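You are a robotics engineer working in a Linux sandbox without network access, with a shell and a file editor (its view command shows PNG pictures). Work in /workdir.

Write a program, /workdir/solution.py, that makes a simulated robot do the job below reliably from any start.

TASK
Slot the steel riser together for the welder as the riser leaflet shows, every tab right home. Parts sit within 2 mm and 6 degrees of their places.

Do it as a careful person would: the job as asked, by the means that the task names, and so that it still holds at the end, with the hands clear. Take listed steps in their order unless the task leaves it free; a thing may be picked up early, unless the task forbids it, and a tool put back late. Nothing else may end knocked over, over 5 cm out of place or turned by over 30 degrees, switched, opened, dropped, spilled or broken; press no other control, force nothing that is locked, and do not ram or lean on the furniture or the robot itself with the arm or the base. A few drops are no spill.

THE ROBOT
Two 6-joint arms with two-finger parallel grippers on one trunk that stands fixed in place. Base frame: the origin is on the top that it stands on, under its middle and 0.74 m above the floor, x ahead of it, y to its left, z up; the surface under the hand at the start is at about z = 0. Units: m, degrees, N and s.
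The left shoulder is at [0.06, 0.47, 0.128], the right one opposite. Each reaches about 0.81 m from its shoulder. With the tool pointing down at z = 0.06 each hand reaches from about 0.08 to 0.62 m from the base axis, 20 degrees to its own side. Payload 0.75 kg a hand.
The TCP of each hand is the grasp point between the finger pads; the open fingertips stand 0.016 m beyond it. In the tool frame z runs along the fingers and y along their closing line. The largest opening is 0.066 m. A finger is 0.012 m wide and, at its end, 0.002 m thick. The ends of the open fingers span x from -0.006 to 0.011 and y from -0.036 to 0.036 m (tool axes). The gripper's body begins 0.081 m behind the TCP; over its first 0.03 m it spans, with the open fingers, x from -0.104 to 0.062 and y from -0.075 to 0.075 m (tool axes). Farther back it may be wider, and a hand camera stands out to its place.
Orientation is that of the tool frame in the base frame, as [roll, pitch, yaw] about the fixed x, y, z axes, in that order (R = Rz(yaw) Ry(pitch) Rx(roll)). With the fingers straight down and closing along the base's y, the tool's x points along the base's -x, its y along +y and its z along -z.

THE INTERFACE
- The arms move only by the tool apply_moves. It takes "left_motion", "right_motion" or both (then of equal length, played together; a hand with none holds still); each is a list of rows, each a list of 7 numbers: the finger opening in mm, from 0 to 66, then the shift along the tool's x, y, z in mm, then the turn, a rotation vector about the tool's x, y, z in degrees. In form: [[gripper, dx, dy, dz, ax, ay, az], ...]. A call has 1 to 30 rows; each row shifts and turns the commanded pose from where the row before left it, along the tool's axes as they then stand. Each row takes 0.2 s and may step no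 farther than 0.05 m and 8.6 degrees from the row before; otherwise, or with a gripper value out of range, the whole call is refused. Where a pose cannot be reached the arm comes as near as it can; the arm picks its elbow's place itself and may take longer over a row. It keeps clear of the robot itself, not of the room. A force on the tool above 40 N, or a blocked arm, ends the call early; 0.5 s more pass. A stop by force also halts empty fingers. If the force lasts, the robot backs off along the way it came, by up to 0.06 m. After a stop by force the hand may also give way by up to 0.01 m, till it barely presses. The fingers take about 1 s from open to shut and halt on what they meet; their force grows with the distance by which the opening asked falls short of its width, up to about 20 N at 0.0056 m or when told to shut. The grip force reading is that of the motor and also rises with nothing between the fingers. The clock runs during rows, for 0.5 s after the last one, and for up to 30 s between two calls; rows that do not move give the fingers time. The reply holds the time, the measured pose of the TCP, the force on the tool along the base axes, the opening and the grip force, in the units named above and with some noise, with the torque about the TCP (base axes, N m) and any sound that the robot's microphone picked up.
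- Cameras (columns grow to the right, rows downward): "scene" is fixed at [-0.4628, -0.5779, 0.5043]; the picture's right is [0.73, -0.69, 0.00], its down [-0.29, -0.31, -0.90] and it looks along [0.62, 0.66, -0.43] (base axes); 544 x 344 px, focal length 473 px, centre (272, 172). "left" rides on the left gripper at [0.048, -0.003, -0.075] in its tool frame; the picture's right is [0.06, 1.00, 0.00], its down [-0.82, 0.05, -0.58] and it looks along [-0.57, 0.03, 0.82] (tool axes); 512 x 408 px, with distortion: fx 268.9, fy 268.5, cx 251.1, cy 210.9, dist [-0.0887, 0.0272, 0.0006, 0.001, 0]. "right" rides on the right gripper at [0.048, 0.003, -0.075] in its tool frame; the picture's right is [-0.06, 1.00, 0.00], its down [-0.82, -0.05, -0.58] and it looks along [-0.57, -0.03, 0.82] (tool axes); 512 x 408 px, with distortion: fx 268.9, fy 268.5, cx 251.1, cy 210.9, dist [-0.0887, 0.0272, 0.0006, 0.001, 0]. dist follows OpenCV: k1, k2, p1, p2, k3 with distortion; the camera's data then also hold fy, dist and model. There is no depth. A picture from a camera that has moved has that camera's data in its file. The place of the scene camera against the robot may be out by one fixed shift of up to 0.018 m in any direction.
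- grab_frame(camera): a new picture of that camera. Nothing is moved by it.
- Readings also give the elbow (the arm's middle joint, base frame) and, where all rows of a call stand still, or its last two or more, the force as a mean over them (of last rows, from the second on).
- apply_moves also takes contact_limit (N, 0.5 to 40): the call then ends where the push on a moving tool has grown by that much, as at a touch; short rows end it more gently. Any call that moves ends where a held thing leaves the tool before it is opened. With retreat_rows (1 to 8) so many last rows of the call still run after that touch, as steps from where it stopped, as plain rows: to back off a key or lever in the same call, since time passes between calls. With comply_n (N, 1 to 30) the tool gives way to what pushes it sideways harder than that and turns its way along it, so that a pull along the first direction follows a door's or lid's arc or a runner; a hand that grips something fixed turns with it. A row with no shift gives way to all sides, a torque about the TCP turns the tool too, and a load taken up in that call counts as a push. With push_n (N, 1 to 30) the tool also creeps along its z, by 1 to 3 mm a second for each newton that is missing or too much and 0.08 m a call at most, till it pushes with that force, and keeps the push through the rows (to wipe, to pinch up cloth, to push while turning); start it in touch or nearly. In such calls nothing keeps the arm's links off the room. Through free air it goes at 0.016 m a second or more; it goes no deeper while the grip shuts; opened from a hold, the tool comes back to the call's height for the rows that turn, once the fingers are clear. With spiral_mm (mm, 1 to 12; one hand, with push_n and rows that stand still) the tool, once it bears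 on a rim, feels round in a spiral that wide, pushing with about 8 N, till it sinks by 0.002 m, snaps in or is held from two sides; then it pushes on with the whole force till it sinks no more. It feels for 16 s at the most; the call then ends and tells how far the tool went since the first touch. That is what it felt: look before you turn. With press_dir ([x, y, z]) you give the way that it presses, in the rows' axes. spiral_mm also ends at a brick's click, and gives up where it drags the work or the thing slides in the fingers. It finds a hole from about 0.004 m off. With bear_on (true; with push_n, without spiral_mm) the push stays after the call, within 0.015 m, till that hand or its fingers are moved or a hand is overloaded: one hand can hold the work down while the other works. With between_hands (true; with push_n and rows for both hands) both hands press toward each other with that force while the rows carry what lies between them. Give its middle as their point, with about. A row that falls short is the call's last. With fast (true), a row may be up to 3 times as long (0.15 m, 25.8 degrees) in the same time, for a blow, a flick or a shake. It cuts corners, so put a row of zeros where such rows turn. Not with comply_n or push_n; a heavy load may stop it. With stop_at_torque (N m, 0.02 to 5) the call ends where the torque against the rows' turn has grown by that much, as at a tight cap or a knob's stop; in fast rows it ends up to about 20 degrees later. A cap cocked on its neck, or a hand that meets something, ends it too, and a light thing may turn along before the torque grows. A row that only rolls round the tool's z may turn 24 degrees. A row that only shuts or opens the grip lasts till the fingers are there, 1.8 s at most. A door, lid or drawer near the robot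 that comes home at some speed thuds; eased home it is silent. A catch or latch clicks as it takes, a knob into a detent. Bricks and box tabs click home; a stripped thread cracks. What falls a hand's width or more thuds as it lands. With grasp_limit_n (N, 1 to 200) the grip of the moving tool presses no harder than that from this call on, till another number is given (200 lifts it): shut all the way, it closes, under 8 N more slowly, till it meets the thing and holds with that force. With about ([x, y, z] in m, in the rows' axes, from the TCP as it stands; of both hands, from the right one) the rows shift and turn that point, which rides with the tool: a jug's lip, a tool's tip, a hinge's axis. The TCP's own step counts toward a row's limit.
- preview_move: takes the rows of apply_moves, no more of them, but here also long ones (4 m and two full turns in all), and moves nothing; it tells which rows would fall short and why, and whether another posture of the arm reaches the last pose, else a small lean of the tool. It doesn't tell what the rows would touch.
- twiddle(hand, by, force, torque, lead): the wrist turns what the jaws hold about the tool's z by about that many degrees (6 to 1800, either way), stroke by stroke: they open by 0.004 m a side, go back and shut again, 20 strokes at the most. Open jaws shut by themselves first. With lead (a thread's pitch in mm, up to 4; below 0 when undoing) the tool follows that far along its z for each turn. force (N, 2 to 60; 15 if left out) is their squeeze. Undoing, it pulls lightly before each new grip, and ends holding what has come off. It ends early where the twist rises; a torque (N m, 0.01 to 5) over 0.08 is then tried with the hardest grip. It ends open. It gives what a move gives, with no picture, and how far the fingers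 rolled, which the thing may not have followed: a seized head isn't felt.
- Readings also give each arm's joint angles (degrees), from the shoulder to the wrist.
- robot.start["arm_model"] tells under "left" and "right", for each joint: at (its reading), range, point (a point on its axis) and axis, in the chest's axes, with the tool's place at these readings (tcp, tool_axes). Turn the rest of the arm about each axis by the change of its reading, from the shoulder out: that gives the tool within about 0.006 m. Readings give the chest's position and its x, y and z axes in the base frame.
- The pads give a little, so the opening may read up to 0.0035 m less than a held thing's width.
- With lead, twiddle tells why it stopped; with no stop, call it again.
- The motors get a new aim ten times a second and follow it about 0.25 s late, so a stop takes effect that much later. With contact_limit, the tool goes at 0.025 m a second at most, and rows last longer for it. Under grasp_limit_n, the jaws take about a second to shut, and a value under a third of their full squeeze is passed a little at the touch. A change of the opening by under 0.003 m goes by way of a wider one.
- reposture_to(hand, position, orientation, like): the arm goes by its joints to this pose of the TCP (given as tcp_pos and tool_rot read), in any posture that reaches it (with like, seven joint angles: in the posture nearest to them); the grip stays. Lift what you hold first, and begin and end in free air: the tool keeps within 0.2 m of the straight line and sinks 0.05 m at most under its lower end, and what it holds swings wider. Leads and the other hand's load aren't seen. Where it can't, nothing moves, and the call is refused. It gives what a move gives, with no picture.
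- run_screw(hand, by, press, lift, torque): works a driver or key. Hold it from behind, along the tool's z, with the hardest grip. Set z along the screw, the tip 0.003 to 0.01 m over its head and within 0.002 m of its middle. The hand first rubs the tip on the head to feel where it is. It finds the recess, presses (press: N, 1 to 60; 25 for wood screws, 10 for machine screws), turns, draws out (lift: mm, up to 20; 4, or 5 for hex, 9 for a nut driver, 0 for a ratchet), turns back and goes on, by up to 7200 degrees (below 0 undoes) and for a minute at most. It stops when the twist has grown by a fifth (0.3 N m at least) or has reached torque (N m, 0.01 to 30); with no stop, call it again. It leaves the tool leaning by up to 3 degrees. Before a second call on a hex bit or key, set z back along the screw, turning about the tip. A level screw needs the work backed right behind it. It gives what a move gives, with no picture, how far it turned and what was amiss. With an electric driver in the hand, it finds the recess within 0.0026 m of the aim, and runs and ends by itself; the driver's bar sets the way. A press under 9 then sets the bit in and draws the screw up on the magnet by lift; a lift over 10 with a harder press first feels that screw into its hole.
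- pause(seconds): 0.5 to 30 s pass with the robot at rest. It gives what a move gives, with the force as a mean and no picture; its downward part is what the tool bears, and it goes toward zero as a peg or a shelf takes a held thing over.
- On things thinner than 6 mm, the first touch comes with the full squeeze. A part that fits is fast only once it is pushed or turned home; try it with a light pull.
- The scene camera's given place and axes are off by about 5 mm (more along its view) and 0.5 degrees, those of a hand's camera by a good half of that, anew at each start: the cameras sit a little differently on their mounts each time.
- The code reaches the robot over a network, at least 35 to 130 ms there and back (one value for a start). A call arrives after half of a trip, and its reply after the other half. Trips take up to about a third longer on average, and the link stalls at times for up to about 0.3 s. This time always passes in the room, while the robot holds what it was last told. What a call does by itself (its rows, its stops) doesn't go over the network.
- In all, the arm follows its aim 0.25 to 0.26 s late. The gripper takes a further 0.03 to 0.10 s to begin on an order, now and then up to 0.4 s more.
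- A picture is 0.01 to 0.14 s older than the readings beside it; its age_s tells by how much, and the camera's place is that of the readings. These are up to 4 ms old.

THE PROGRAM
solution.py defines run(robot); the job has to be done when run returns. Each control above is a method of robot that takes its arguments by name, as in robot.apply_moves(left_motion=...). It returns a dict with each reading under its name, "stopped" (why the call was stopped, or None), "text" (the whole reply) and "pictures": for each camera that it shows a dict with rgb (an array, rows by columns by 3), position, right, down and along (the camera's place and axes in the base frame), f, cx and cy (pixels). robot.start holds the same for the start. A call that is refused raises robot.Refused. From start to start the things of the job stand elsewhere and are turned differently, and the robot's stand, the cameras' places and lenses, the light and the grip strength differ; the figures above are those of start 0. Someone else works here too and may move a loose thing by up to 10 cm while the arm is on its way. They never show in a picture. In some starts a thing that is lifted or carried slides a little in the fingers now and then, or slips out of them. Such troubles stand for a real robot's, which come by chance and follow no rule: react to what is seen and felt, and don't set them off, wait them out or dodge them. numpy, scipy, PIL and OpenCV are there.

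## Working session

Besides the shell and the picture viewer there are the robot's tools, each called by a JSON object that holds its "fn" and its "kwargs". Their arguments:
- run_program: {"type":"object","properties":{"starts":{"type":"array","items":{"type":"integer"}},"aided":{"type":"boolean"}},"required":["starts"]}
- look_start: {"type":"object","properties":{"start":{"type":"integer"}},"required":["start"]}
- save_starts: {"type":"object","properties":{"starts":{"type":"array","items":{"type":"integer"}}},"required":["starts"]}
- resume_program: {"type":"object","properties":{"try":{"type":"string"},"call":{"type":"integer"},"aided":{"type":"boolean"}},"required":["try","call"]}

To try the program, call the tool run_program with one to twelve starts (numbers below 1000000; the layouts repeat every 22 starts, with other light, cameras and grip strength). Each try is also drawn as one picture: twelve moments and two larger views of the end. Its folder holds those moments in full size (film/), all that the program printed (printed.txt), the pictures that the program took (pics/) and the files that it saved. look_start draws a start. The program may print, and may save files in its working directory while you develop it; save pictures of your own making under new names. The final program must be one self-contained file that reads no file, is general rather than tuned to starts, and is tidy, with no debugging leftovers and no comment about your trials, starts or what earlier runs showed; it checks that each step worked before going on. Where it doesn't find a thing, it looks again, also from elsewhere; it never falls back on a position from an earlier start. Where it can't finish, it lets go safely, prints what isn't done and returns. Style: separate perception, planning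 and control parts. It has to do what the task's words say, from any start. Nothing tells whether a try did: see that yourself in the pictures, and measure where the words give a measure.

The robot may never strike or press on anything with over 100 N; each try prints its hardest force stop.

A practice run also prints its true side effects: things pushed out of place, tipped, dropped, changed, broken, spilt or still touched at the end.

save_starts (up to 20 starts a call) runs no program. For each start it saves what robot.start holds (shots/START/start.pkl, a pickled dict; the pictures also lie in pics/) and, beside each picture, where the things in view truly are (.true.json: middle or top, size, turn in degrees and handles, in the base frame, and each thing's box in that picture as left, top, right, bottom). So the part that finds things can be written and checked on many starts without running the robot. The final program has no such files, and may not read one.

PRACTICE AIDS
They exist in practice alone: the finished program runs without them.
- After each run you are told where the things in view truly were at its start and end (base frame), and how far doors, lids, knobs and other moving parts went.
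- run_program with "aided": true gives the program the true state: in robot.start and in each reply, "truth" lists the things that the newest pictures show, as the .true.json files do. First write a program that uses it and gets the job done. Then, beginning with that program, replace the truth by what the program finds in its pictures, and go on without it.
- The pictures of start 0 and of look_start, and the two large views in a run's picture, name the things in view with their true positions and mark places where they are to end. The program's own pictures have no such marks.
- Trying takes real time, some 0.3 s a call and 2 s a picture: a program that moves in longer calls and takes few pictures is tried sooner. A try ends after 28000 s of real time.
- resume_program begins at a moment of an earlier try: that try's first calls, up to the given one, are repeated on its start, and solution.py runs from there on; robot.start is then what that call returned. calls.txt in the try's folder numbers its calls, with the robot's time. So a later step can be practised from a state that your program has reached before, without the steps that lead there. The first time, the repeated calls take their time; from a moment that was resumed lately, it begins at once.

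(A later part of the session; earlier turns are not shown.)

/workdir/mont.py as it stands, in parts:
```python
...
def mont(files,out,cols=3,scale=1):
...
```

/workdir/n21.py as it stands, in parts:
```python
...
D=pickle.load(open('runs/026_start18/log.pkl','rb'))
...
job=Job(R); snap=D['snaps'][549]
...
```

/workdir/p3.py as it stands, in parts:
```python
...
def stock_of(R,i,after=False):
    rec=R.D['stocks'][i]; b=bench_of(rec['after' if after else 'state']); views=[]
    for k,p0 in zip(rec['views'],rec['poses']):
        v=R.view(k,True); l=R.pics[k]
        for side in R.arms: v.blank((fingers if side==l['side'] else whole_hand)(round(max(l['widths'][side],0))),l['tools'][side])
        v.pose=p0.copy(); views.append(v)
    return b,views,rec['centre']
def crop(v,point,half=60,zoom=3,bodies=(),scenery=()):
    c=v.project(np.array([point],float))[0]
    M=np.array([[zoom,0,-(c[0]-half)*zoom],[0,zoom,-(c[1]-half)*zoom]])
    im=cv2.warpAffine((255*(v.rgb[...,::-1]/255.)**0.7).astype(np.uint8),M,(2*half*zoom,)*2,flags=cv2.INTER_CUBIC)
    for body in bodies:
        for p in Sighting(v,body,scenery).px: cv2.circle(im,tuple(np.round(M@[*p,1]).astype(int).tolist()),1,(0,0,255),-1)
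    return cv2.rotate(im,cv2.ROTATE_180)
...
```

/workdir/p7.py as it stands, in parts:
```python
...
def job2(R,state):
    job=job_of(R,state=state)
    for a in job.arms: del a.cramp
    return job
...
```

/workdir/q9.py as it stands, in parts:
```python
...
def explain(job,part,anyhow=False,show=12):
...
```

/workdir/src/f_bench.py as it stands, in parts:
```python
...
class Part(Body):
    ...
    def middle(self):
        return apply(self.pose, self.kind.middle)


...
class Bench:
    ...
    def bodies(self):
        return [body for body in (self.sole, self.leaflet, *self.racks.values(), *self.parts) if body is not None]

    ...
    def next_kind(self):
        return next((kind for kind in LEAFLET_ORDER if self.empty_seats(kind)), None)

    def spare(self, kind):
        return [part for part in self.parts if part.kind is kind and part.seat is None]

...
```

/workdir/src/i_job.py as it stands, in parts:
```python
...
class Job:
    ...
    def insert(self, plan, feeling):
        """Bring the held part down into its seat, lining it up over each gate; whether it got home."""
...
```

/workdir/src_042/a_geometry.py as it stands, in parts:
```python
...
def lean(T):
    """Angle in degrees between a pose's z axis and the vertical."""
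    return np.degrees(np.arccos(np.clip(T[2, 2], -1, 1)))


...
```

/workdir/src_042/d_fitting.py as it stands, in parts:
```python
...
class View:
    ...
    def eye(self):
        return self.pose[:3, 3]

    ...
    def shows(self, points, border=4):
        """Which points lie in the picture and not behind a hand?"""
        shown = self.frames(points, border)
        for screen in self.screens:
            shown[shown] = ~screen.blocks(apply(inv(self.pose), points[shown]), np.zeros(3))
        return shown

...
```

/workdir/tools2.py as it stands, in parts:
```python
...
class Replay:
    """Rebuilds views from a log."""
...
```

View /workdir/v/a.png

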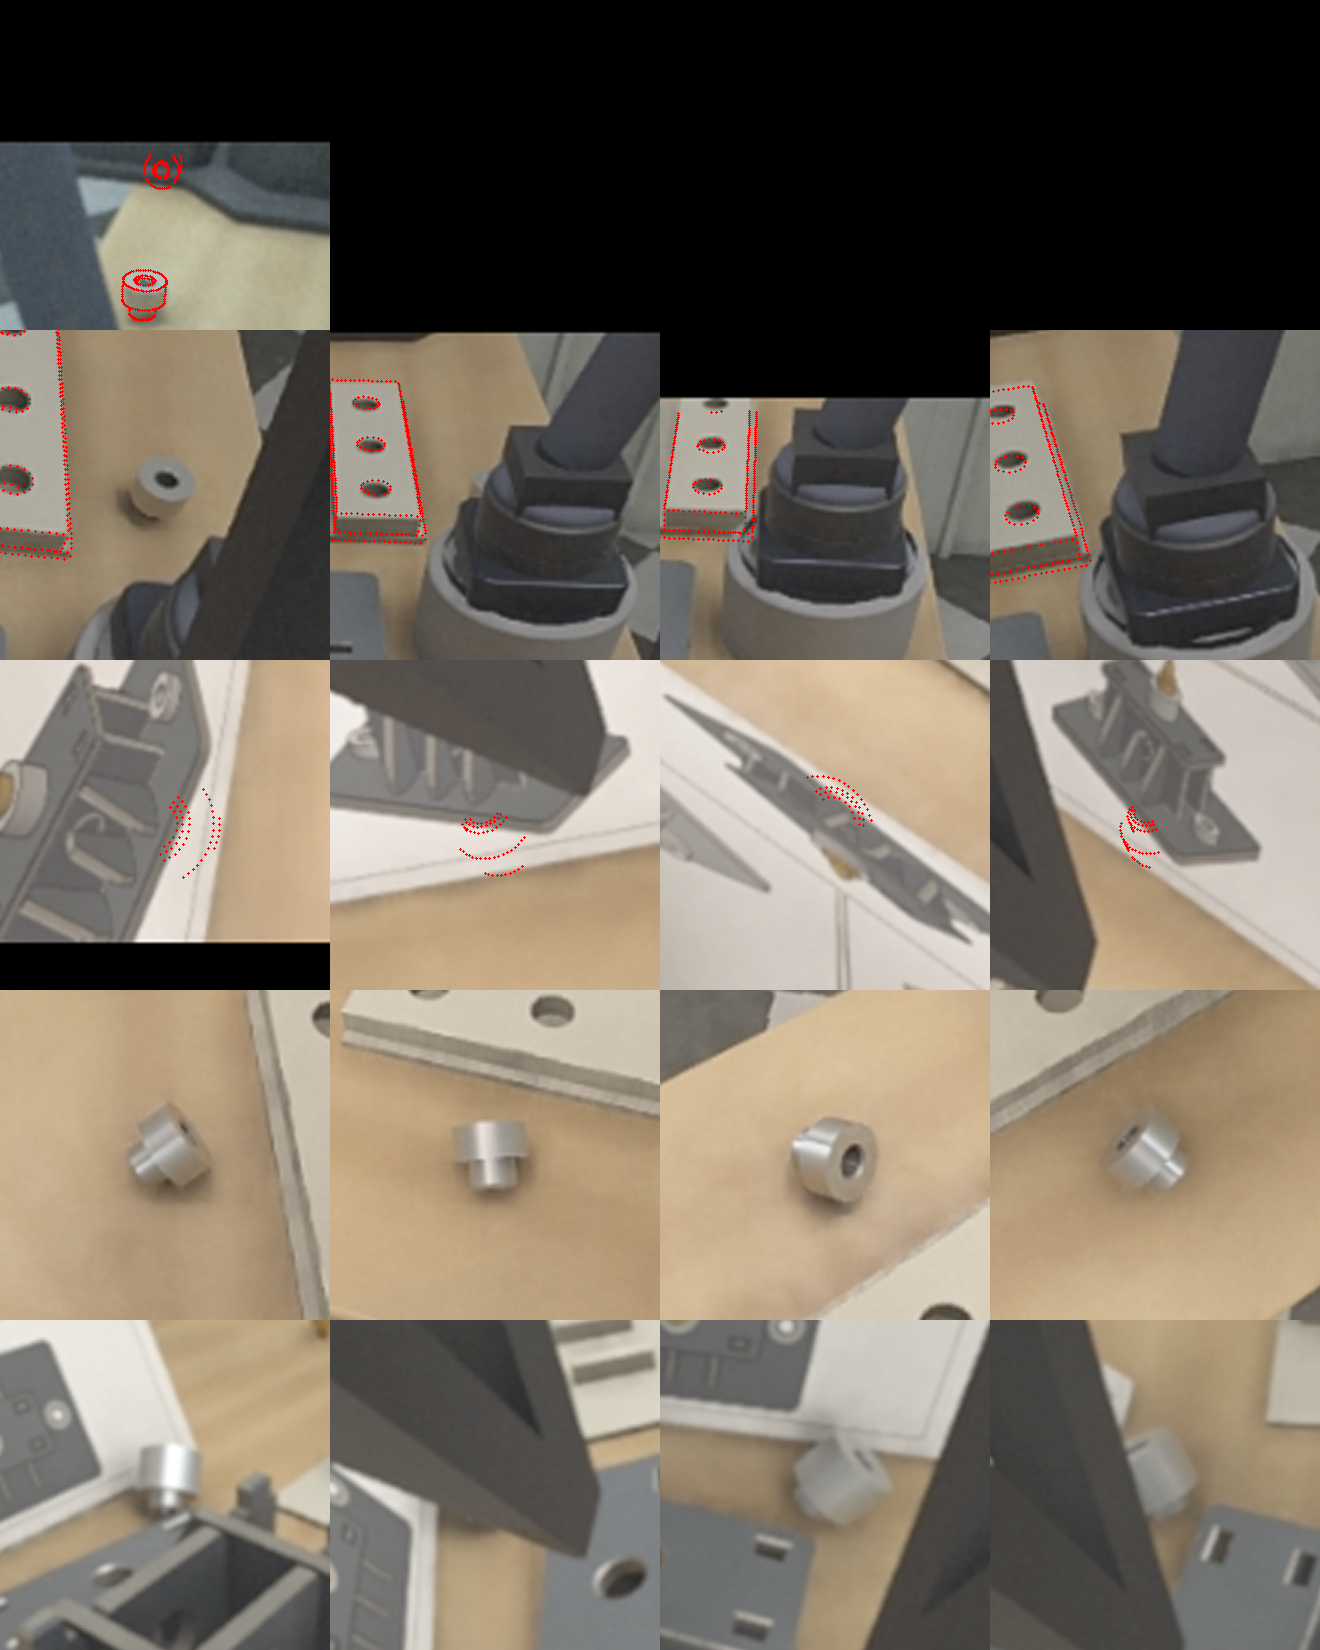

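```bash
cd /workdir && cat > q10.py <<'E'
from q9 import *
np.set_printoptions(legacy='1.25')
for s in sys.argv[1:]:
    R=Replay('runs/'+s); job=job2(R,R.D['stocks'][-1]['after']); part=job.bench.spare(job.bench.next_kind())[0]
    print(s,part.name,part.middle.round(),round(lean(part.pose)),part.base and part.base.name); explain(job,part,True,3)
E
python q10.py 044_start1{40,43,45,46,49,50,48}; python - <<'E'
import sys; sys.path.insert(0,'/workdir')
from p3 import *
ims=[]
for s in (140,143,145,146,149,150,138,148):
    R=Replay(f'runs/044_start{s}'); i=[k for k,st in enumerate(R.D['stocks']) if len(st['views'])==8][-1] if s!=138 else 2
    b,views,c=stock_of(R,i,True); p=np.array([190,-10,10.]) if s!=138 else np.array([164,-57,39.])
    vs=sorted([v for v in views if v.shows(p[None],40)[0]],key=lambda v:-v.eye[2]+abs(v.eye[0]-230)*0.5)[:1]
    ims+=[crop(v,p,105,2,[x for x in b.parts if x.seat is None and x.base not in b.racks.values()],b.bodies()) for v in vs]
mont(ims,'v/a.png',4,1)
E
```

```text
044_start140 top plate [213.   8.  13.] 13 None
   -2.4 left 180 56 13 2.5 [(-2.4, 'cross web'), (10, 'brass pilot'), (9.5, 'cross web')] 0
   -2.4 right 180 56 13 2.5 [(-2.4, 'cross web'), (10, 'brass pilot'), (9.5, 'cross web')] 0
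   -2.5 left 0 56 13 2.5 [(-2.5, 'cross web'), (10, 'brass pilot'), (9.6, 'cross web')] 0
044_start143 top plate [196. -12.  16.] 13 None
   -2.8 left 0 56 13 0.0 [(-2.8, 'cross web'), (10, 'brass pilot'), (5.0, 'cross web')] 0
   -2.8 right 0 56 13 0.0 [(-2.8, 'cross web'), (10, 'brass pilot'), (5.1, 'cross web')] 0
   -2.8 left 180 56 32 5.0 [(-2.8, 'cross web'), (10, 'brass pilot'), (6.7, 'cross web')] 0
044_start145 top plate [226. -31.   4.] 2 None
   -3.1 left 0 56 2 2.5 [(-3.1, 'sole plate'), (10, 'brass pilot'), (10, 'brass pilot')] 0
   -3.1 left 180 56 2 2.5 [(-3.1, 'sole plate'), (10, 'brass pilot'), (10, 'brass pilot')] 0
   -3.1 right 0 56 2 2.5 [(-3.1, 'sole plate'), (10, 'brass pilot'), (10, 'brass pilot')] 0
044_start146 top plate [186. -26.  18.] 13 sole plate
   -0.7 left 0 56 13 2.5 [(-0.7, 'cross web'), (10, 'brass pilot'), (8.3, 'cross web')] 0
   -0.7 right 0 56 13 2.5 [(-0.7, 'cross web'), (10, 'brass pilot'), (8.3, 'cross web')] 0
   -0.9 left 180 56 32 7.5 [(-0.9, 'cross web'), (10, 'brass pilot'), (8.5, 'cross web')] 0
044_start149 top plate [198. -13.  17.] 12 None
   -2.8 left 0 56 12 2.5 [(-2.8, 'cross web'), (10, 'brass pilot'), (10, 'brass pilot')] 0
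   -2.8 right 0 56 12 2.5 [(-2.8, 'cross web'), (10, 'brass pilot'), (10, 'brass pilot')] 0
   -2.9 left 0 56 12 0.0 [(-2.9, 'cross web'), (10, 'brass pilot'), (8.7, 'cross web')] 0
044_start150 top plate [209. -12.  13.] 10 None
   0.5 left 0 56 29 7.5 [(0.5, 'sole plate'), (10, 'brass pilot'), (10, 'brass pilot')] 0
   0.5 right 0 56 29 7.5 [(0.5, 'sole plate'), (10, 'brass pilot'), (10, 'brass pilot')] 0
   -1.4 left 180 56 10 2.5 [(-1.4, 'cross web'), (10, 'brass pilot'), (10, 'brass pilot')] 0
044_start148 short bush [206.   8.   2.] 180 None
   -2.6 left 315 26 45 33.75 [(-2.6, 'sole plate'), (1.5, 'leaflet'), (10, 'brass pilot')] 0
   -3.7 right 240 26 45 33.75 [(-3.4, 'sole plate'), (0.8, 'leaflet'), (-0.2, 'leaflet')] 0
   -3.9 left 120 26 45 33.75 [(-3.9, 'sole plate'), (10, 'brass pilot'), (10, 'brass pilot')] 0
```

View /workdir/v/a.png

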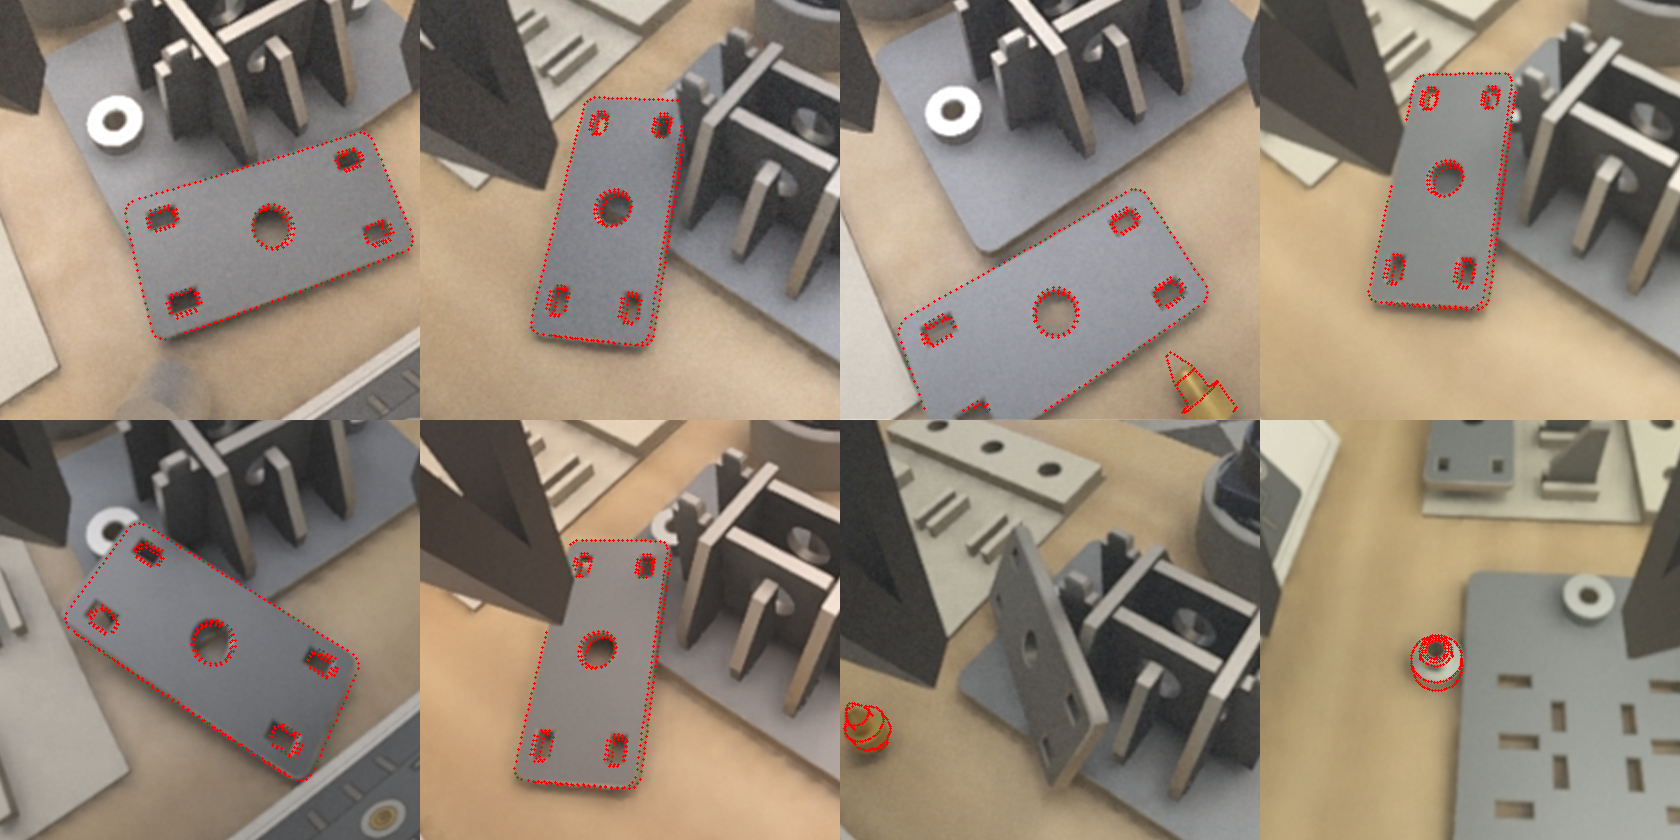

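```bash
cd /workdir && ls && wc -l src/*.py && ls runs | tail -30
```

```text
cal.pkl
dry.py
e1.py
e2.py
edit.py
ev.py
ex3.py
ex4.py
ex5.py
ex6.py
ex7.py
ex8.py
ex9.py
ex_lib.py
exlib2.py
exlib3.py
exlib4.py
kin.py
m1.py
m10.py
m11.py
m12.py
m13.py
m14.py
m15.py
m16.py
m17.py
m18.py
m19.py
m2.py
m20.py
m21.py
m22.py
m23.py
m24.py
m3.py
m4.py
m5.py
m6.py
m7.py
m8.py
m9.py
mem.py
mem2.py
mont.py
n1.py
n10.py
n11.py
n12.py
n13.py
n14.py
n15.py
n16.py
n17.py
n18.py
n19.py
n2.py
n20.py
n21.py
n22.py
n23.py
n24.py
n25.py
n3.py
n4.py
n5.py
n6.py
n7.py
n8.py
n9.py
p1.py
p2.py
p3.py
p4.py
p5.py
p6.py
p7.py
p8.py
p9.py
pics
plot.py
q1.py
q10.py
q2.py
q3.py
q4.py
q5.py
q6.py
q7.py
q8.py
q9.py
runs
shots
show2.py
showlog.py
showlook.py
solution.py
src
src_013
src_021
src_026
src_030
src_031
src_042
start0
t1.py
t2.py
t3.py
t4.py
t5.py
tools.py
tools2.py
v
   111 src/a_geometry.py
   223 src/b_solids.py
   148 src/c_parts.py
   304 src/d_fitting.py
   135 src/e_kinematics.py
   426 src/f_bench.py
   324 src/g_planning.py
   294 src/h_control.py
   355 src/i_job.py
  2320 total
039_start122
040_start100
040_start144
041_start100
042_start100
042_start12
043_start126
043_start127
043_start128
043_start129
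043_start130
043_start131
043_start132
043_start133
043_start134
043_start135
043_start136
043_start137
044_start138
044_start139
044_start140
044_start141
044_start142
044_start143
044_start145
044_start146
044_start147
044_start148
044_start149
044_start150
```

```bash
cd /workdir && cat src/a_geometry.py src/b_solids.py src/c_parts.py
```

```text
import contextlib
import copy
import dataclasses
import functools
import itertools
import re

import cv2
import numpy as np
from scipy.optimize import linear_sum_assignment
from scipy.spatial import ConvexHull, KDTree
from scipy.spatial.transform import Rotation

# ======================================================================================
# Geometry. Lengths are in mm, poses are 4 x 4 matrices, twists are (mm, radians).
# ======================================================================================

DEG = np.pi / 180
UP = np.array([0.0, 0.0, 1.0])


def pose(position=(0, 0, 0), rotation=None):
    T = np.eye(4)
    T[:3, 3] = position
    if rotation is not None:
        T[:3, :3] = rotation
    return T


def shift(x=0.0, y=0.0, z=0.0):
    return pose((x, y, z))


def rotation_of(vector):
    return cv2.Rodrigues(np.asarray(vector, float))[0]


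def vector_of(rotation):
    return Rotation.from_matrix(rotation[:3, :3]).as_rotvec()


def turn(axis, degrees):
    return pose(rotation=rotation_of(np.eye(3)["xyz".index(axis)] * degrees * DEG))


def inv(T):
    return pose(-T[:3, :3].T @ T[:3, 3], T[:3, :3].T)


def apply(T, points):
    return np.asarray(points, float) @ T[:3, :3].T + T[:3, 3]


def from_twist(twist):
    return pose(twist[:3], rotation_of(twist[3:]))


def to_twist(T):
    return np.concatenate([T[:3, 3], vector_of(T)])


def adjoint(T):
    R, (x, y, z) = T[:3, :3], T[:3, 3]
    A = np.zeros((6, 6))
    A[:3, :3] = A[3:, 3:] = R
    A[:3, 3:] = np.array([[0, -z, y], [z, 0, -x], [-y, x, 0]]) @ R
    return A


def adjoint_points(points):
    """For each of some points of a body, how it moves with the body's twist."""
    return np.array([adjoint(pose(-point))[:3] for point in points])


def spread(mm, degrees):
    """Standard deviations of a twist; each argument is one number or three."""
    return np.concatenate([np.broadcast_to(mm, 3), np.broadcast_to(degrees, 3) * DEG]).astype(float)


def about(frame, sigma):
    """The covariance of a body's twist, given standard deviations in a frame that is fixed to it."""
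    return adjoint(frame) @ np.diag(sigma**2) @ adjoint(frame).T


def unit(v):
    return v / np.maximum(np.linalg.norm(v, axis=-1, keepdims=True), 1e-12)


def wrap(degrees, period=360.0):
    return (degrees + period / 2) % period - period / 2


def heading(T):
    return np.degrees(np.arctan2(T[1, 0], T[0, 0]))


def lean(T):
    """Angle in degrees between a pose's z axis and the vertical."""
    return np.degrees(np.arccos(np.clip(T[2, 2], -1, 1)))


def gap(A, B):
    """Distance (mm) and angle (degrees) between two poses."""
    twist = to_twist(inv(A) @ B)
    return np.linalg.norm(twist[:3]), np.linalg.norm(twist[3:]) / DEG


def blend(A, B, share):
    return pose(A[:3, 3] + share * (B[:3, 3] - A[:3, 3]), A[:3, :3] @ rotation_of(share * vector_of(inv(A) @ B)))


# ======================================================================================
# Solids: they give their edges as seen from an eye, and tell which sight lines they block.
# ======================================================================================

CELL = 0.25


def box_span(low, high, points, eye):
    """How far from each point its line to the eye enters a box, and how far it leaves it."""
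    way = unit(eye - points)
    way[np.abs(way) < 1e-9] = 1e-9
    a, b = (low - points) / way, (high - points) / way
    return np.maximum(np.minimum(a, b).max(1), 0.6), np.minimum(np.maximum(a, b).min(1), np.linalg.norm(eye - points, axis=1))


class Solid:
    """A solid given by a bounding box and an inside test, both in its own frame."""

    def __init__(self, low, high, frame):
        self.low, self.high = np.array(low, float), np.array(high, float)
        self.frame = np.eye(4) if frame is None else frame

    def blocks(self, points, eye):
        """Which of the points does the solid hide from the eye?"""
        back = inv(self.frame)
        points, eye = apply(back, points), apply(back, eye)
        first, last = box_span(self.low, self.high, points, eye)
        hidden = np.zeros(len(points), bool)
        k = np.flatnonzero(last > first)
        if len(k):
            t = first[k, None] + (last - first)[k, None] * np.linspace(0.01, 0.99, 20)
            hidden[k] = self.inside(points[k, None] + t[..., None] * unit(eye - points[k])[:, None]).any(1)
        return hidden

    def paint(self, loops):
        """Raster of a section (first loop solid, the others holes), a little undersize."""
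        self.corner = loops[0].min(0) - 1
        size = np.ceil((loops[0].max(0) + 1 - self.corner) / CELL).astype(int)
        section = np.zeros(size[::-1], np.uint8)
        for i, loop in enumerate(loops):
            cv2.fillPoly(section, [np.round((loop - self.corner) / CELL * 16).astype(np.int32)], int(i == 0), shift=4)
        self.section = cv2.erode(section, np.ones((3, 3), np.uint8)).astype(bool)

    def in_section(self, u, v):
        i = np.clip(np.round((v - self.corner[1]) / CELL).astype(int), 0, self.section.shape[0] - 1)
        j = np.clip(np.round((u - self.corner[0]) / CELL).astype(int), 0, self.section.shape[1] - 1)
        return self.section[i, j]

    def edges(self, eye):
        """Points on the edges that face the eye, their directions, and whether they are contours."""
        local = apply(inv(self.frame), eye)
        points, along, one, other = self.creases(local)
        sight = unit(local - points)
        a, b = (sight * one).sum(1), (sight * other).sum(1)
        keep = np.maximum(a, b) > 0.02
        contour = np.minimum(a, b) < 0.02
        return apply(self.frame, points[keep]), along[keep] @ self.frame[:3, :3].T, contour[keep]


def along_line(a, b, step, margin=0.8):
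    length = np.linalg.norm(b - a)
    if length < 2 * margin + 0.2:
        return ((a + b) / 2)[None]
    count = max(1, int(round((length - 2 * margin) / step)))
    return a + (margin + (np.arange(count) + 0.5) / count * (length - 2 * margin))[:, None] * (b - a) / length


class Prism(Solid):
    """An outline in x and y, with holes, drawn out from z0 to z1. The holes' mouths may be bevelled."""

    def __init__(self, outline, z0, z1, holes=(), frame=None, step=2.0, outline_step=None, bevel=0.0):
        loops = [np.array(loop, float) for loop in (outline, *holes)]
        super().__init__([*loops[0].min(0), z0 + 0.15], [*loops[0].max(0), z1 - 0.15], frame)
        self.paint(loops)
        self.hulls = [Hull(apply(self.frame, [(*corner, z) for corner in loops[0] for z in (z0, z1)]))]
        rows = []
        for i, loop in enumerate(loops):
            area = np.sum(loop[:, 0] * np.roll(loop[:, 1], -1) - loop[:, 1] * np.roll(loop[:, 0], -1))
            loop = loop if (area > 0) == (i == 0) else loop[::-1]
            ways = np.pad(unit(np.roll(loop, -1, 0) - loop), ((0, 0), (0, 1)))
            outward = np.cross(ways, UP)
            pitch = outline_step if i == 0 and outline_step else step
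            for k, (a, b) in enumerate(zip(loop, np.roll(loop, -1, 0))):
                for z, face in ((z0, -UP), (z1, UP)):
                    wall, slope = outward[k], unit(outward[k] + face)
                    rims = [(-bevel * wall, slope, face), (-bevel * face, wall, slope)] if i and bevel else [(0, wall, face)]
                    rows += [(p + off, ways[k], *faces) for off, *faces in rims for p in along_line(np.append(a, z), np.append(b, z), pitch)]
                if np.cross(ways[k - 1], ways[k])[2] > 0.4:
                    rows += [(p, UP, outward[k - 1], outward[k]) for p in along_line(np.append(a, z0), np.append(a, z1), step)]
        self.rows = [np.array(column) for column in zip(*rows)]

    def inside(self, p):
        return self.in_section(p[..., 0], p[..., 1])

    def creases(self, eye):
        return self.rows


class Turned(Solid):
    """A profile of (radius, z), running anticlockwise, turned about the z axis."""

    def __init__(self, profile, frame=None, step=1.5):
        self.profile = profile = np.array(profile, float)
        radius = profile[:, 0].max()
        super().__init__([-radius, -radius, profile[:, 1].min()], [radius, radius, profile[:, 1].max()], frame)
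        self.paint([np.where(profile == [0, np.inf], -1.0, profile)])
        self.hulls = [Hull(apply(self.frame, [(*corner, z) for r, z in profile for corner in circle(0, 0, 2 * r, 10)]))]
        self.step = step
        ways = unit(np.roll(profile, -1, 0) - profile)
        self.outward = np.stack([ways[:, 1], -ways[:, 0]], 1)
        rows = []
        for k, (r, z) in enumerate(profile):
            if r > 0.5 and ways[k - 1, 0] * ways[k, 1] - ways[k - 1, 1] * ways[k, 0] > 0.25:
                for angle in np.linspace(0, 2 * np.pi, int(2 * np.pi * r / step), endpoint=False):
                    out = np.array([np.cos(angle), np.sin(angle), 0])
                    faces = [n[0] * out + n[1] * UP for n in (self.outward[k - 1], self.outward[k])]
                    rows.append((r * out + z * UP, np.cross(UP, out), *faces))
        self.rows = [np.array(column) for column in zip(*rows)]

    def inside(self, p):
        return self.in_section(np.hypot(p[..., 0], p[..., 1]), p[..., 2])

    def creases(self, eye):
        rows = []
        bearing, distance = np.arctan2(eye[1], eye[0]), max(np.hypot(eye[0], eye[1]), 1e-6)
        for a, b, (nr, nz) in zip(self.profile, np.roll(self.profile, -1, 0), self.outward):
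            cosine = (a[0] * nr + (a[1] - eye[2]) * nz) / (distance * nr) if nr > 0.3 else 2
            for angle in bearing + np.array([-1, 1]) * np.arccos(cosine) if abs(cosine) < 1 else ():
                out = np.array([np.cos(angle), np.sin(angle), 0])
                start, end = a[0] * out + a[1] * UP, b[0] * out + b[1] * UP
                rows += [(p, unit(end - start), unit(eye - p), unit(p - eye)) for p in along_line(start, end, self.step)]
        if not rows:
            return self.rows
        return [np.concatenate([fixed, np.array(new)]) for fixed, new in zip(self.rows, zip(*rows))]


class Hull:
    """A convex body that hides things and must be kept clear of."""

    def __init__(self, corners):
        hull = ConvexHull(np.array(corners, float))
        self.corners, self.faces = hull.points[hull.vertices], hull.points[hull.simplices]
        self.planes = np.unique(hull.equations.round(6), axis=0)
        self.hulls = [self]

    def blocks(self, points, eye):
        height = points @ self.planes[:, :3].T + self.planes[:, 3]
        slope = (eye - points) @ self.planes[:, :3].T
        slope[np.abs(slope) < 1e-9] = 1e-9
        t = -height / slope
        first = np.maximum(np.where(slope < 0, t, -np.inf).max(1), 0)
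        last = np.minimum(np.where(slope > 0, t, np.inf).min(1), 1)
        return last > first

    def distances(self, points):
        """At least how far the points are from the hull; below zero inside."""
        return (points @ self.planes[:, :3].T + self.planes[:, 3]).max(1)

    def skin(self, pitch):
        """Points spread over the surface."""
        points = []
        for face in self.faces:
            count = int(np.linalg.norm(face - np.roll(face, 1, 0), axis=1).max() / pitch * 2) + 1
            shares = [(i, j, count - i - j) for i in range(count + 1) for j in range(count + 1 - i)]
            points.append(np.array(shares) @ face / count)
        points = np.concatenate(points)
        return np.concatenate([self.corners, points[np.unique(np.round(points / pitch), axis=0, return_index=True)[1]]])


class Shape:
    """A rigid thing made of solids or of other shapes."""

    def __init__(self, *solids, frame=None):
        self.solids = solids
        self.frame = np.eye(4) if frame is None else frame
        self.hulls = [hull if frame is None else Hull(apply(frame, hull.corners)) for solid in solids for hull in solid.hulls]
        corners = np.concatenate([hull.corners for hull in self.hulls])
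        self.bounds = corners.min(0), corners.max(0)

    def edges(self, eye):
        local = apply(inv(self.frame), eye)
        points, along, contour = (np.concatenate(column) for column in zip(*(solid.edges(local) for solid in self.solids)))
        return apply(self.frame, points), along @ self.frame[:3, :3].T, contour

    def blocks(self, points, eye):
        back = inv(self.frame)
        hidden = np.zeros(len(points), bool)
        near = np.flatnonzero(np.greater(*box_span(*self.bounds, points, eye)[::-1]))
        for solid in self.solids if len(near) else ():
            hidden[near] |= solid.blocks(apply(back, points[near]), apply(back, eye))
        return hidden


def rectangle(x, y, width, height):
    return [(x + i * width / 2, y + j * height / 2) for i, j in ((-1, -1), (1, -1), (1, 1), (-1, 1))]


def circle(x, y, diameter, count=24):
    angles = np.linspace(0, 2 * np.pi, count, endpoint=False)
    return np.stack([np.cos(angles), np.sin(angles)], 1) * diameter / 2 / np.cos(np.pi / count) + (x, y)


def rounded(width, height, radius):
    angles = [(q, (q + share) * np.pi / 2) for q in range(4) for share in np.linspace(0, 1, 5)]
    centres = np.array([(1, 1), (-1, 1), (-1, -1), (1, -1)]) * (width / 2 - radius, height / 2 - radius)
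    return [centres[q] + radius * np.array([np.cos(a), np.sin(a)]) for q, a in angles]


def mirrored(half):
    """A whole outline from its half on the side of positive x."""
    return list(half) + [(-x, y) for x, y in half[::-1] if x > 0]


def block(x, y, width, depth, z0, z1, holes=(), step=3.0):
    return Prism(rectangle(x, y, width, depth), z0, z1, holes, step=step)


def rod(start, end, radius):
    start, end = np.array(start, float), np.array(end, float)
    across = np.linalg.svd((end - start)[None])[2][1:]
    return Hull([centre + corner @ across for centre in (start, end) for corner in circle(0, 0, 2 * radius, 10)])


# ======================================================================================
# The kit, as drawn on the leaflet and measured on the parts. A part's origin is the middle
# of the face or shoulder that it sits on; flat parts stand in their own x-z plane.
# ======================================================================================


def plate(outline, holes=(), pieces=()):
    """A flat part; convex pieces may stand for it where clearance is reckoned."""
    prism = Prism(outline, -3, 3, holes, turn("x", 90), 1.6)
    prism.hulls = [Hull([(x, y, z) for x, z in piece for y in (-3, 3)]) for piece in pieces] or prism.hulls
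    return Shape(prism)


def tab(x, width):
    half = [(width / 2, 0), (width / 2, -9.2), (width / 2 - 1.3, -10.5)]
    return [(x - u, z) for u, z in half] + [(x + u, z) for u, z in half[::-1]]


def collar(bore, spigot, radius, height):
    return Shape(Turned([(bore, -spigot), (6.5, -spigot), (8, 1.5 - spigot), (8, 0), (radius, 0), (radius, height),
                         (bore + 1, height), (bore, height - 1)]))


SOLE = Shape(Prism(rounded(190, 128, 8), -12, 0, outline_step=4, holes=[
    *(rectangle(x, y, 15.3, 7.3) for x in (-13, 13) for y in (-17, 17)),
    *(rectangle(0, y, 7.3, 19.3) for y in (-36, 36)),
    *(rectangle(x, y, 7.3, 17.3) for x in (-30, 30) for y in (-38, 38)),
    *(circle(x, 0, 17.2) for x in (-74, 74))]))
SOLE_TOP = 12.0

BUSH = collar(5.1, 10, 13, 12)
BOSS = collar(4.9, 8, 15, 20)
PILOT = Shape(Turned([(0, -11), (3.4, -11), (4.5, -9.9), (4.5, 0), (9, 0), (9, 10), (5, 10), (5, 18.5), (1.3, 28), (0, 28)], step=1.2))
GUSSET = plate([(-15, 0), *tab(0, 18), (15, 0), (15, 12), (-4.5, 46), (-15, 46)])
CHEEK = plate(mirrored([*tab(13, 14), (54, 0), (54, 60), (50, 60), (50, 67.5), (48.7, 69), (41.3, 69), (40, 67.5), (40, 60),
                        (36.1, 60), (33.6, 56), (33.6, 30), (26.4, 30), (26.4, 56), (23.9, 60)]), [circle(0, 32, 24)],
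              [mirrored([(20, -10.5), (54, 0), (54, 60)]), rectangle(-45, 64.5, 10, 9), rectangle(45, 64.5, 10, 9)])
WEB = plate(mirrored([(10.9, 0), (13.4, 5), (13.4, 30.5), (20.6, 30.5), (20.6, 5), (23.1, 0), *tab(38, 16), (52, 0), (52, 14), (28, 60)]))
TOP = Shape(Prism(rounded(119.6, 55.6, 5.5), 0, 8, outline_step=2.5, bevel=1, holes=[
    circle(0, 0, 16.8), *(rectangle(x, y, 11.3, 7.1) for x in (-45, 45) for y in (-17.2, 17.2))]))

PLATE_RACK = Shape(block(0, 0, 170, 130, 0, 5), *(block(x + side, 0, 5, 110, 5, 16, step=7) for x in (-69, -23, 23, 69) for side in (-6.2, 6.2)))
BUSH_RACK = Shape(block(0, 0, 170, 190, 0, 5), block(0, -66, 170, 48, 5, 17, [circle(x, -66, 17.2, 16) for x in (-56, -4, 52)]),
                  block(52, 2, 40, 40, 5, 17, [circle(52, 2, 10, 12)]), *(block(x, 66, 8, 40, 5, 17, step=6) for x in (-38, 6)),
                  *(block(x + side, 2, 5, 36, 5, 16, step=6) for x in (-62, -16) for side in (-6.2, 6.2)))
LEAFLET = Shape(Prism(rectangle(0, 148, 420, 296), -3, 0, frame=turn("x", 63), step=10))


@dataclasses.dataclass(eq=False)
class Kind:
    """One kind of part: its look, where it goes, and how to hold it."""

    name: str
    shape: Shape
    mass: float
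    turns: tuple  # the turns about its z axis that leave it the same
    seats: list  # in the sole plate's frame
    gates: tuple  # the heights over its seat at which it has to enter something
    width: float  # across the pads
    grips: tuple  # points (x, z) between the pads, the usual one first
    depth: float  # how far the fingertips reach past such a point
    rolls: tuple  # the turns about its x axis with which it may lie or lean after a fall
    pinches: tuple = ()  # where it can be taken once it lies: x, z, slope of the closing line, width and finger opening
    rests_on: "Kind" = None  # what locates it, if not the sole plate
    inward: float = 0.0  # how far toward the middle it keeps while it passes its neighbours

    def __post_init__(self):
        self.round, self.thin = len(self.turns) > 2, self.width < 10
        self.spins = (0,) if len(self.turns) > 1 else (0, 180)
        self.height = self.shape.bounds[1][2]
        self.middle = self.grips[0][1] * UP if self.round else np.mean(self.shape.bounds, 0)
        self.skin = np.concatenate([hull.skin(8) for hull in self.shape.hulls])

    def at_rest(self, attitude):
        """Its pose on a level at the origin when it is turned as in some pose."""
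        centred = pose(rotation=attitude[:3, :3]) @ shift(*-self.middle)
        lying = self.round and abs(attitude[2, 2]) < 0.01
        return shift(0, 0, self.width / 2 if lying else -apply(centred, self.skin)[:, 2].min()) @ centred

    def postures(self, roll, step=20):
        """Its poses on a level at the origin when it is tipped about its x axis and turned in steps."""
        yaws = [0] if self.round and roll % 180 == 0 else range(0, 360, step)
        return [self.at_rest(turn("z", yaw) @ turn("x", roll)) for yaw in yaws]


ANY_TURN = tuple(range(0, 360, 15))
ACROSS = turn("z", 90)
TOPPLED = (30, 50, 70, 90, 105)

BUSHES = Kind("short bush", BUSH, 0.05, ANY_TURN, [shift(x) for x in (-74, 74)], gates=(10,),
              width=26, grips=((0, 9),), depth=7.3, rolls=(90, 180), pinches=((0, 1, 90, 22, 32),))
GUSSETS = Kind("gusset", GUSSET, 0.06, (0,), [turn("z", yaw) @ shift(36) for yaw in (90, -90)], gates=(10.5,),
               width=6, grips=((-6, 30),), depth=9, rolls=(*TOPPLED, *np.negative(TOPPLED)),
               pinches=((0, 10, 0, 30, 42), (-6, 17.75, 90, 56.5, 66), (0, -8, 0, 18, 28)))
CHEEKS = Kind("cheek plate", CHEEK, 0.28, (0, 180), [shift(0, y) for y in (-17, 17)], gates=(10.5,),
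              width=6, grips=((0, 54), (-16, 54), (16, 54)), depth=6, rolls=TOPPLED,
              pinches=((0, 42, 0, 52.8, 56.2), (0, 51, 90, 18, 28)), inward=4.0)
WEBS = Kind("cross web", WEB, 0.22, (0, 180), [shift(x) @ ACROSS for x in (-30, 30)], gates=(60, 30, 10.5),
            width=6, grips=((-1.3, 55),), depth=6, rolls=TOPPLED, pinches=((0, 19, 0, 26.8, 30.2), (0, 30, 90, 60, 66)))
TOPS = Kind("top plate", TOP, 0.39, (0, 180), [shift(0, 0, 60)], gates=(9,),
            width=56, grips=((0, 4), (0, 9)), depth=8, rolls=(0, 15, 35), rests_on=CHEEKS)
BOSSES = Kind("tall boss", BOSS, 0.11, ANY_TURN, [shift(0, 0, 68)], gates=(8,),
              width=30, grips=((0, 13),), depth=9, rolls=(90, 180), pinches=((0, 6, 90, 28, 38),), rests_on=TOPS)
PILOTS = Kind("brass pilot", PILOT, 0.035, ANY_TURN, [shift(0, 0, 88)], gates=(11,),
              width=18, grips=((0, 7.5),), depth=5.8, rolls=(90,), pinches=((0, 8.5, 90, 39, 49),), rests_on=BOSSES)

LEAFLET_ORDER = (BUSHES, GUSSETS, CHEEKS, WEBS, TOPS, BOSSES, PILOTS)
ROUND_KINDS = [kind for kind in LEAFLET_ORDER if kind.round]

RACKS = {
    "plate rack": (PLATE_RACK, [(kind, shift(x, 0, 16) @ ACROSS) for kind, x in ((CHEEKS, -69), (CHEEKS, -23), (WEBS, 23), (WEBS, 69))]),
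    "bush rack": (BUSH_RACK, [(GUSSETS, shift(x, 2, 16) @ ACROSS) for x in (-62, -16)] + [(TOPS, shift(-16, 66, 17))])}

# ======================================================================================
# The hand, in the tool frame.
# ======================================================================================

OPEN = 66.0
FINGERTIP = 16.0
PAD_MIDDLE = 3.0
PAD_HALF_WIDTH = 6.0
PADS = shift(PAD_MIDDLE, 0, FINGERTIP - 6)
FINGER_SECTIONS = ((FINGERTIP, -2.5, 9, 0, 2.5), (0, -9.2, 12.8, 0, 10), (-40, -26, 25, 3, 27), (-60, -32, 32, 4, 31))


def box_corners(x, y, z):
    return np.array(list(itertools.product(x, y, z)), float)


@functools.lru_cache(None)
def fingers(opening):
    one = np.concatenate([box_corners((x0, x1), (opening / 2 + y0, opening / 2 + y1), (z,)) for z, x0, x1, y0, y1 in FINGER_SECTIONS])
    return Shape(Hull(one), Hull(one * (1, -1, 1)))


@functools.lru_cache(None)
def whole_hand(opening):
    """Fingers, carriages, rail, camera, bracket and wrist."""
    boxes = [((-33, 33), (-opening / 2 - 34, opening / 2 + 34), (-81, -58)), ((-36, 38), (-75, 75), (-111, -81)),
             ((35, 64), (-24, 24), (-115, -68)), ((-104, -30), (-26, 26), (-160, -85)), ((-40, 40), (-40, 40), (-225, -111))]
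    return Shape(fingers(opening), *(Hull(box_corners(*box)) for box in boxes))


@functools.lru_cache(None)
def hand_skin(opening):
    return np.concatenate([hull.skin(5 if k < 2 else 16) for k, hull in enumerate(whole_hand(opening).hulls)])
```

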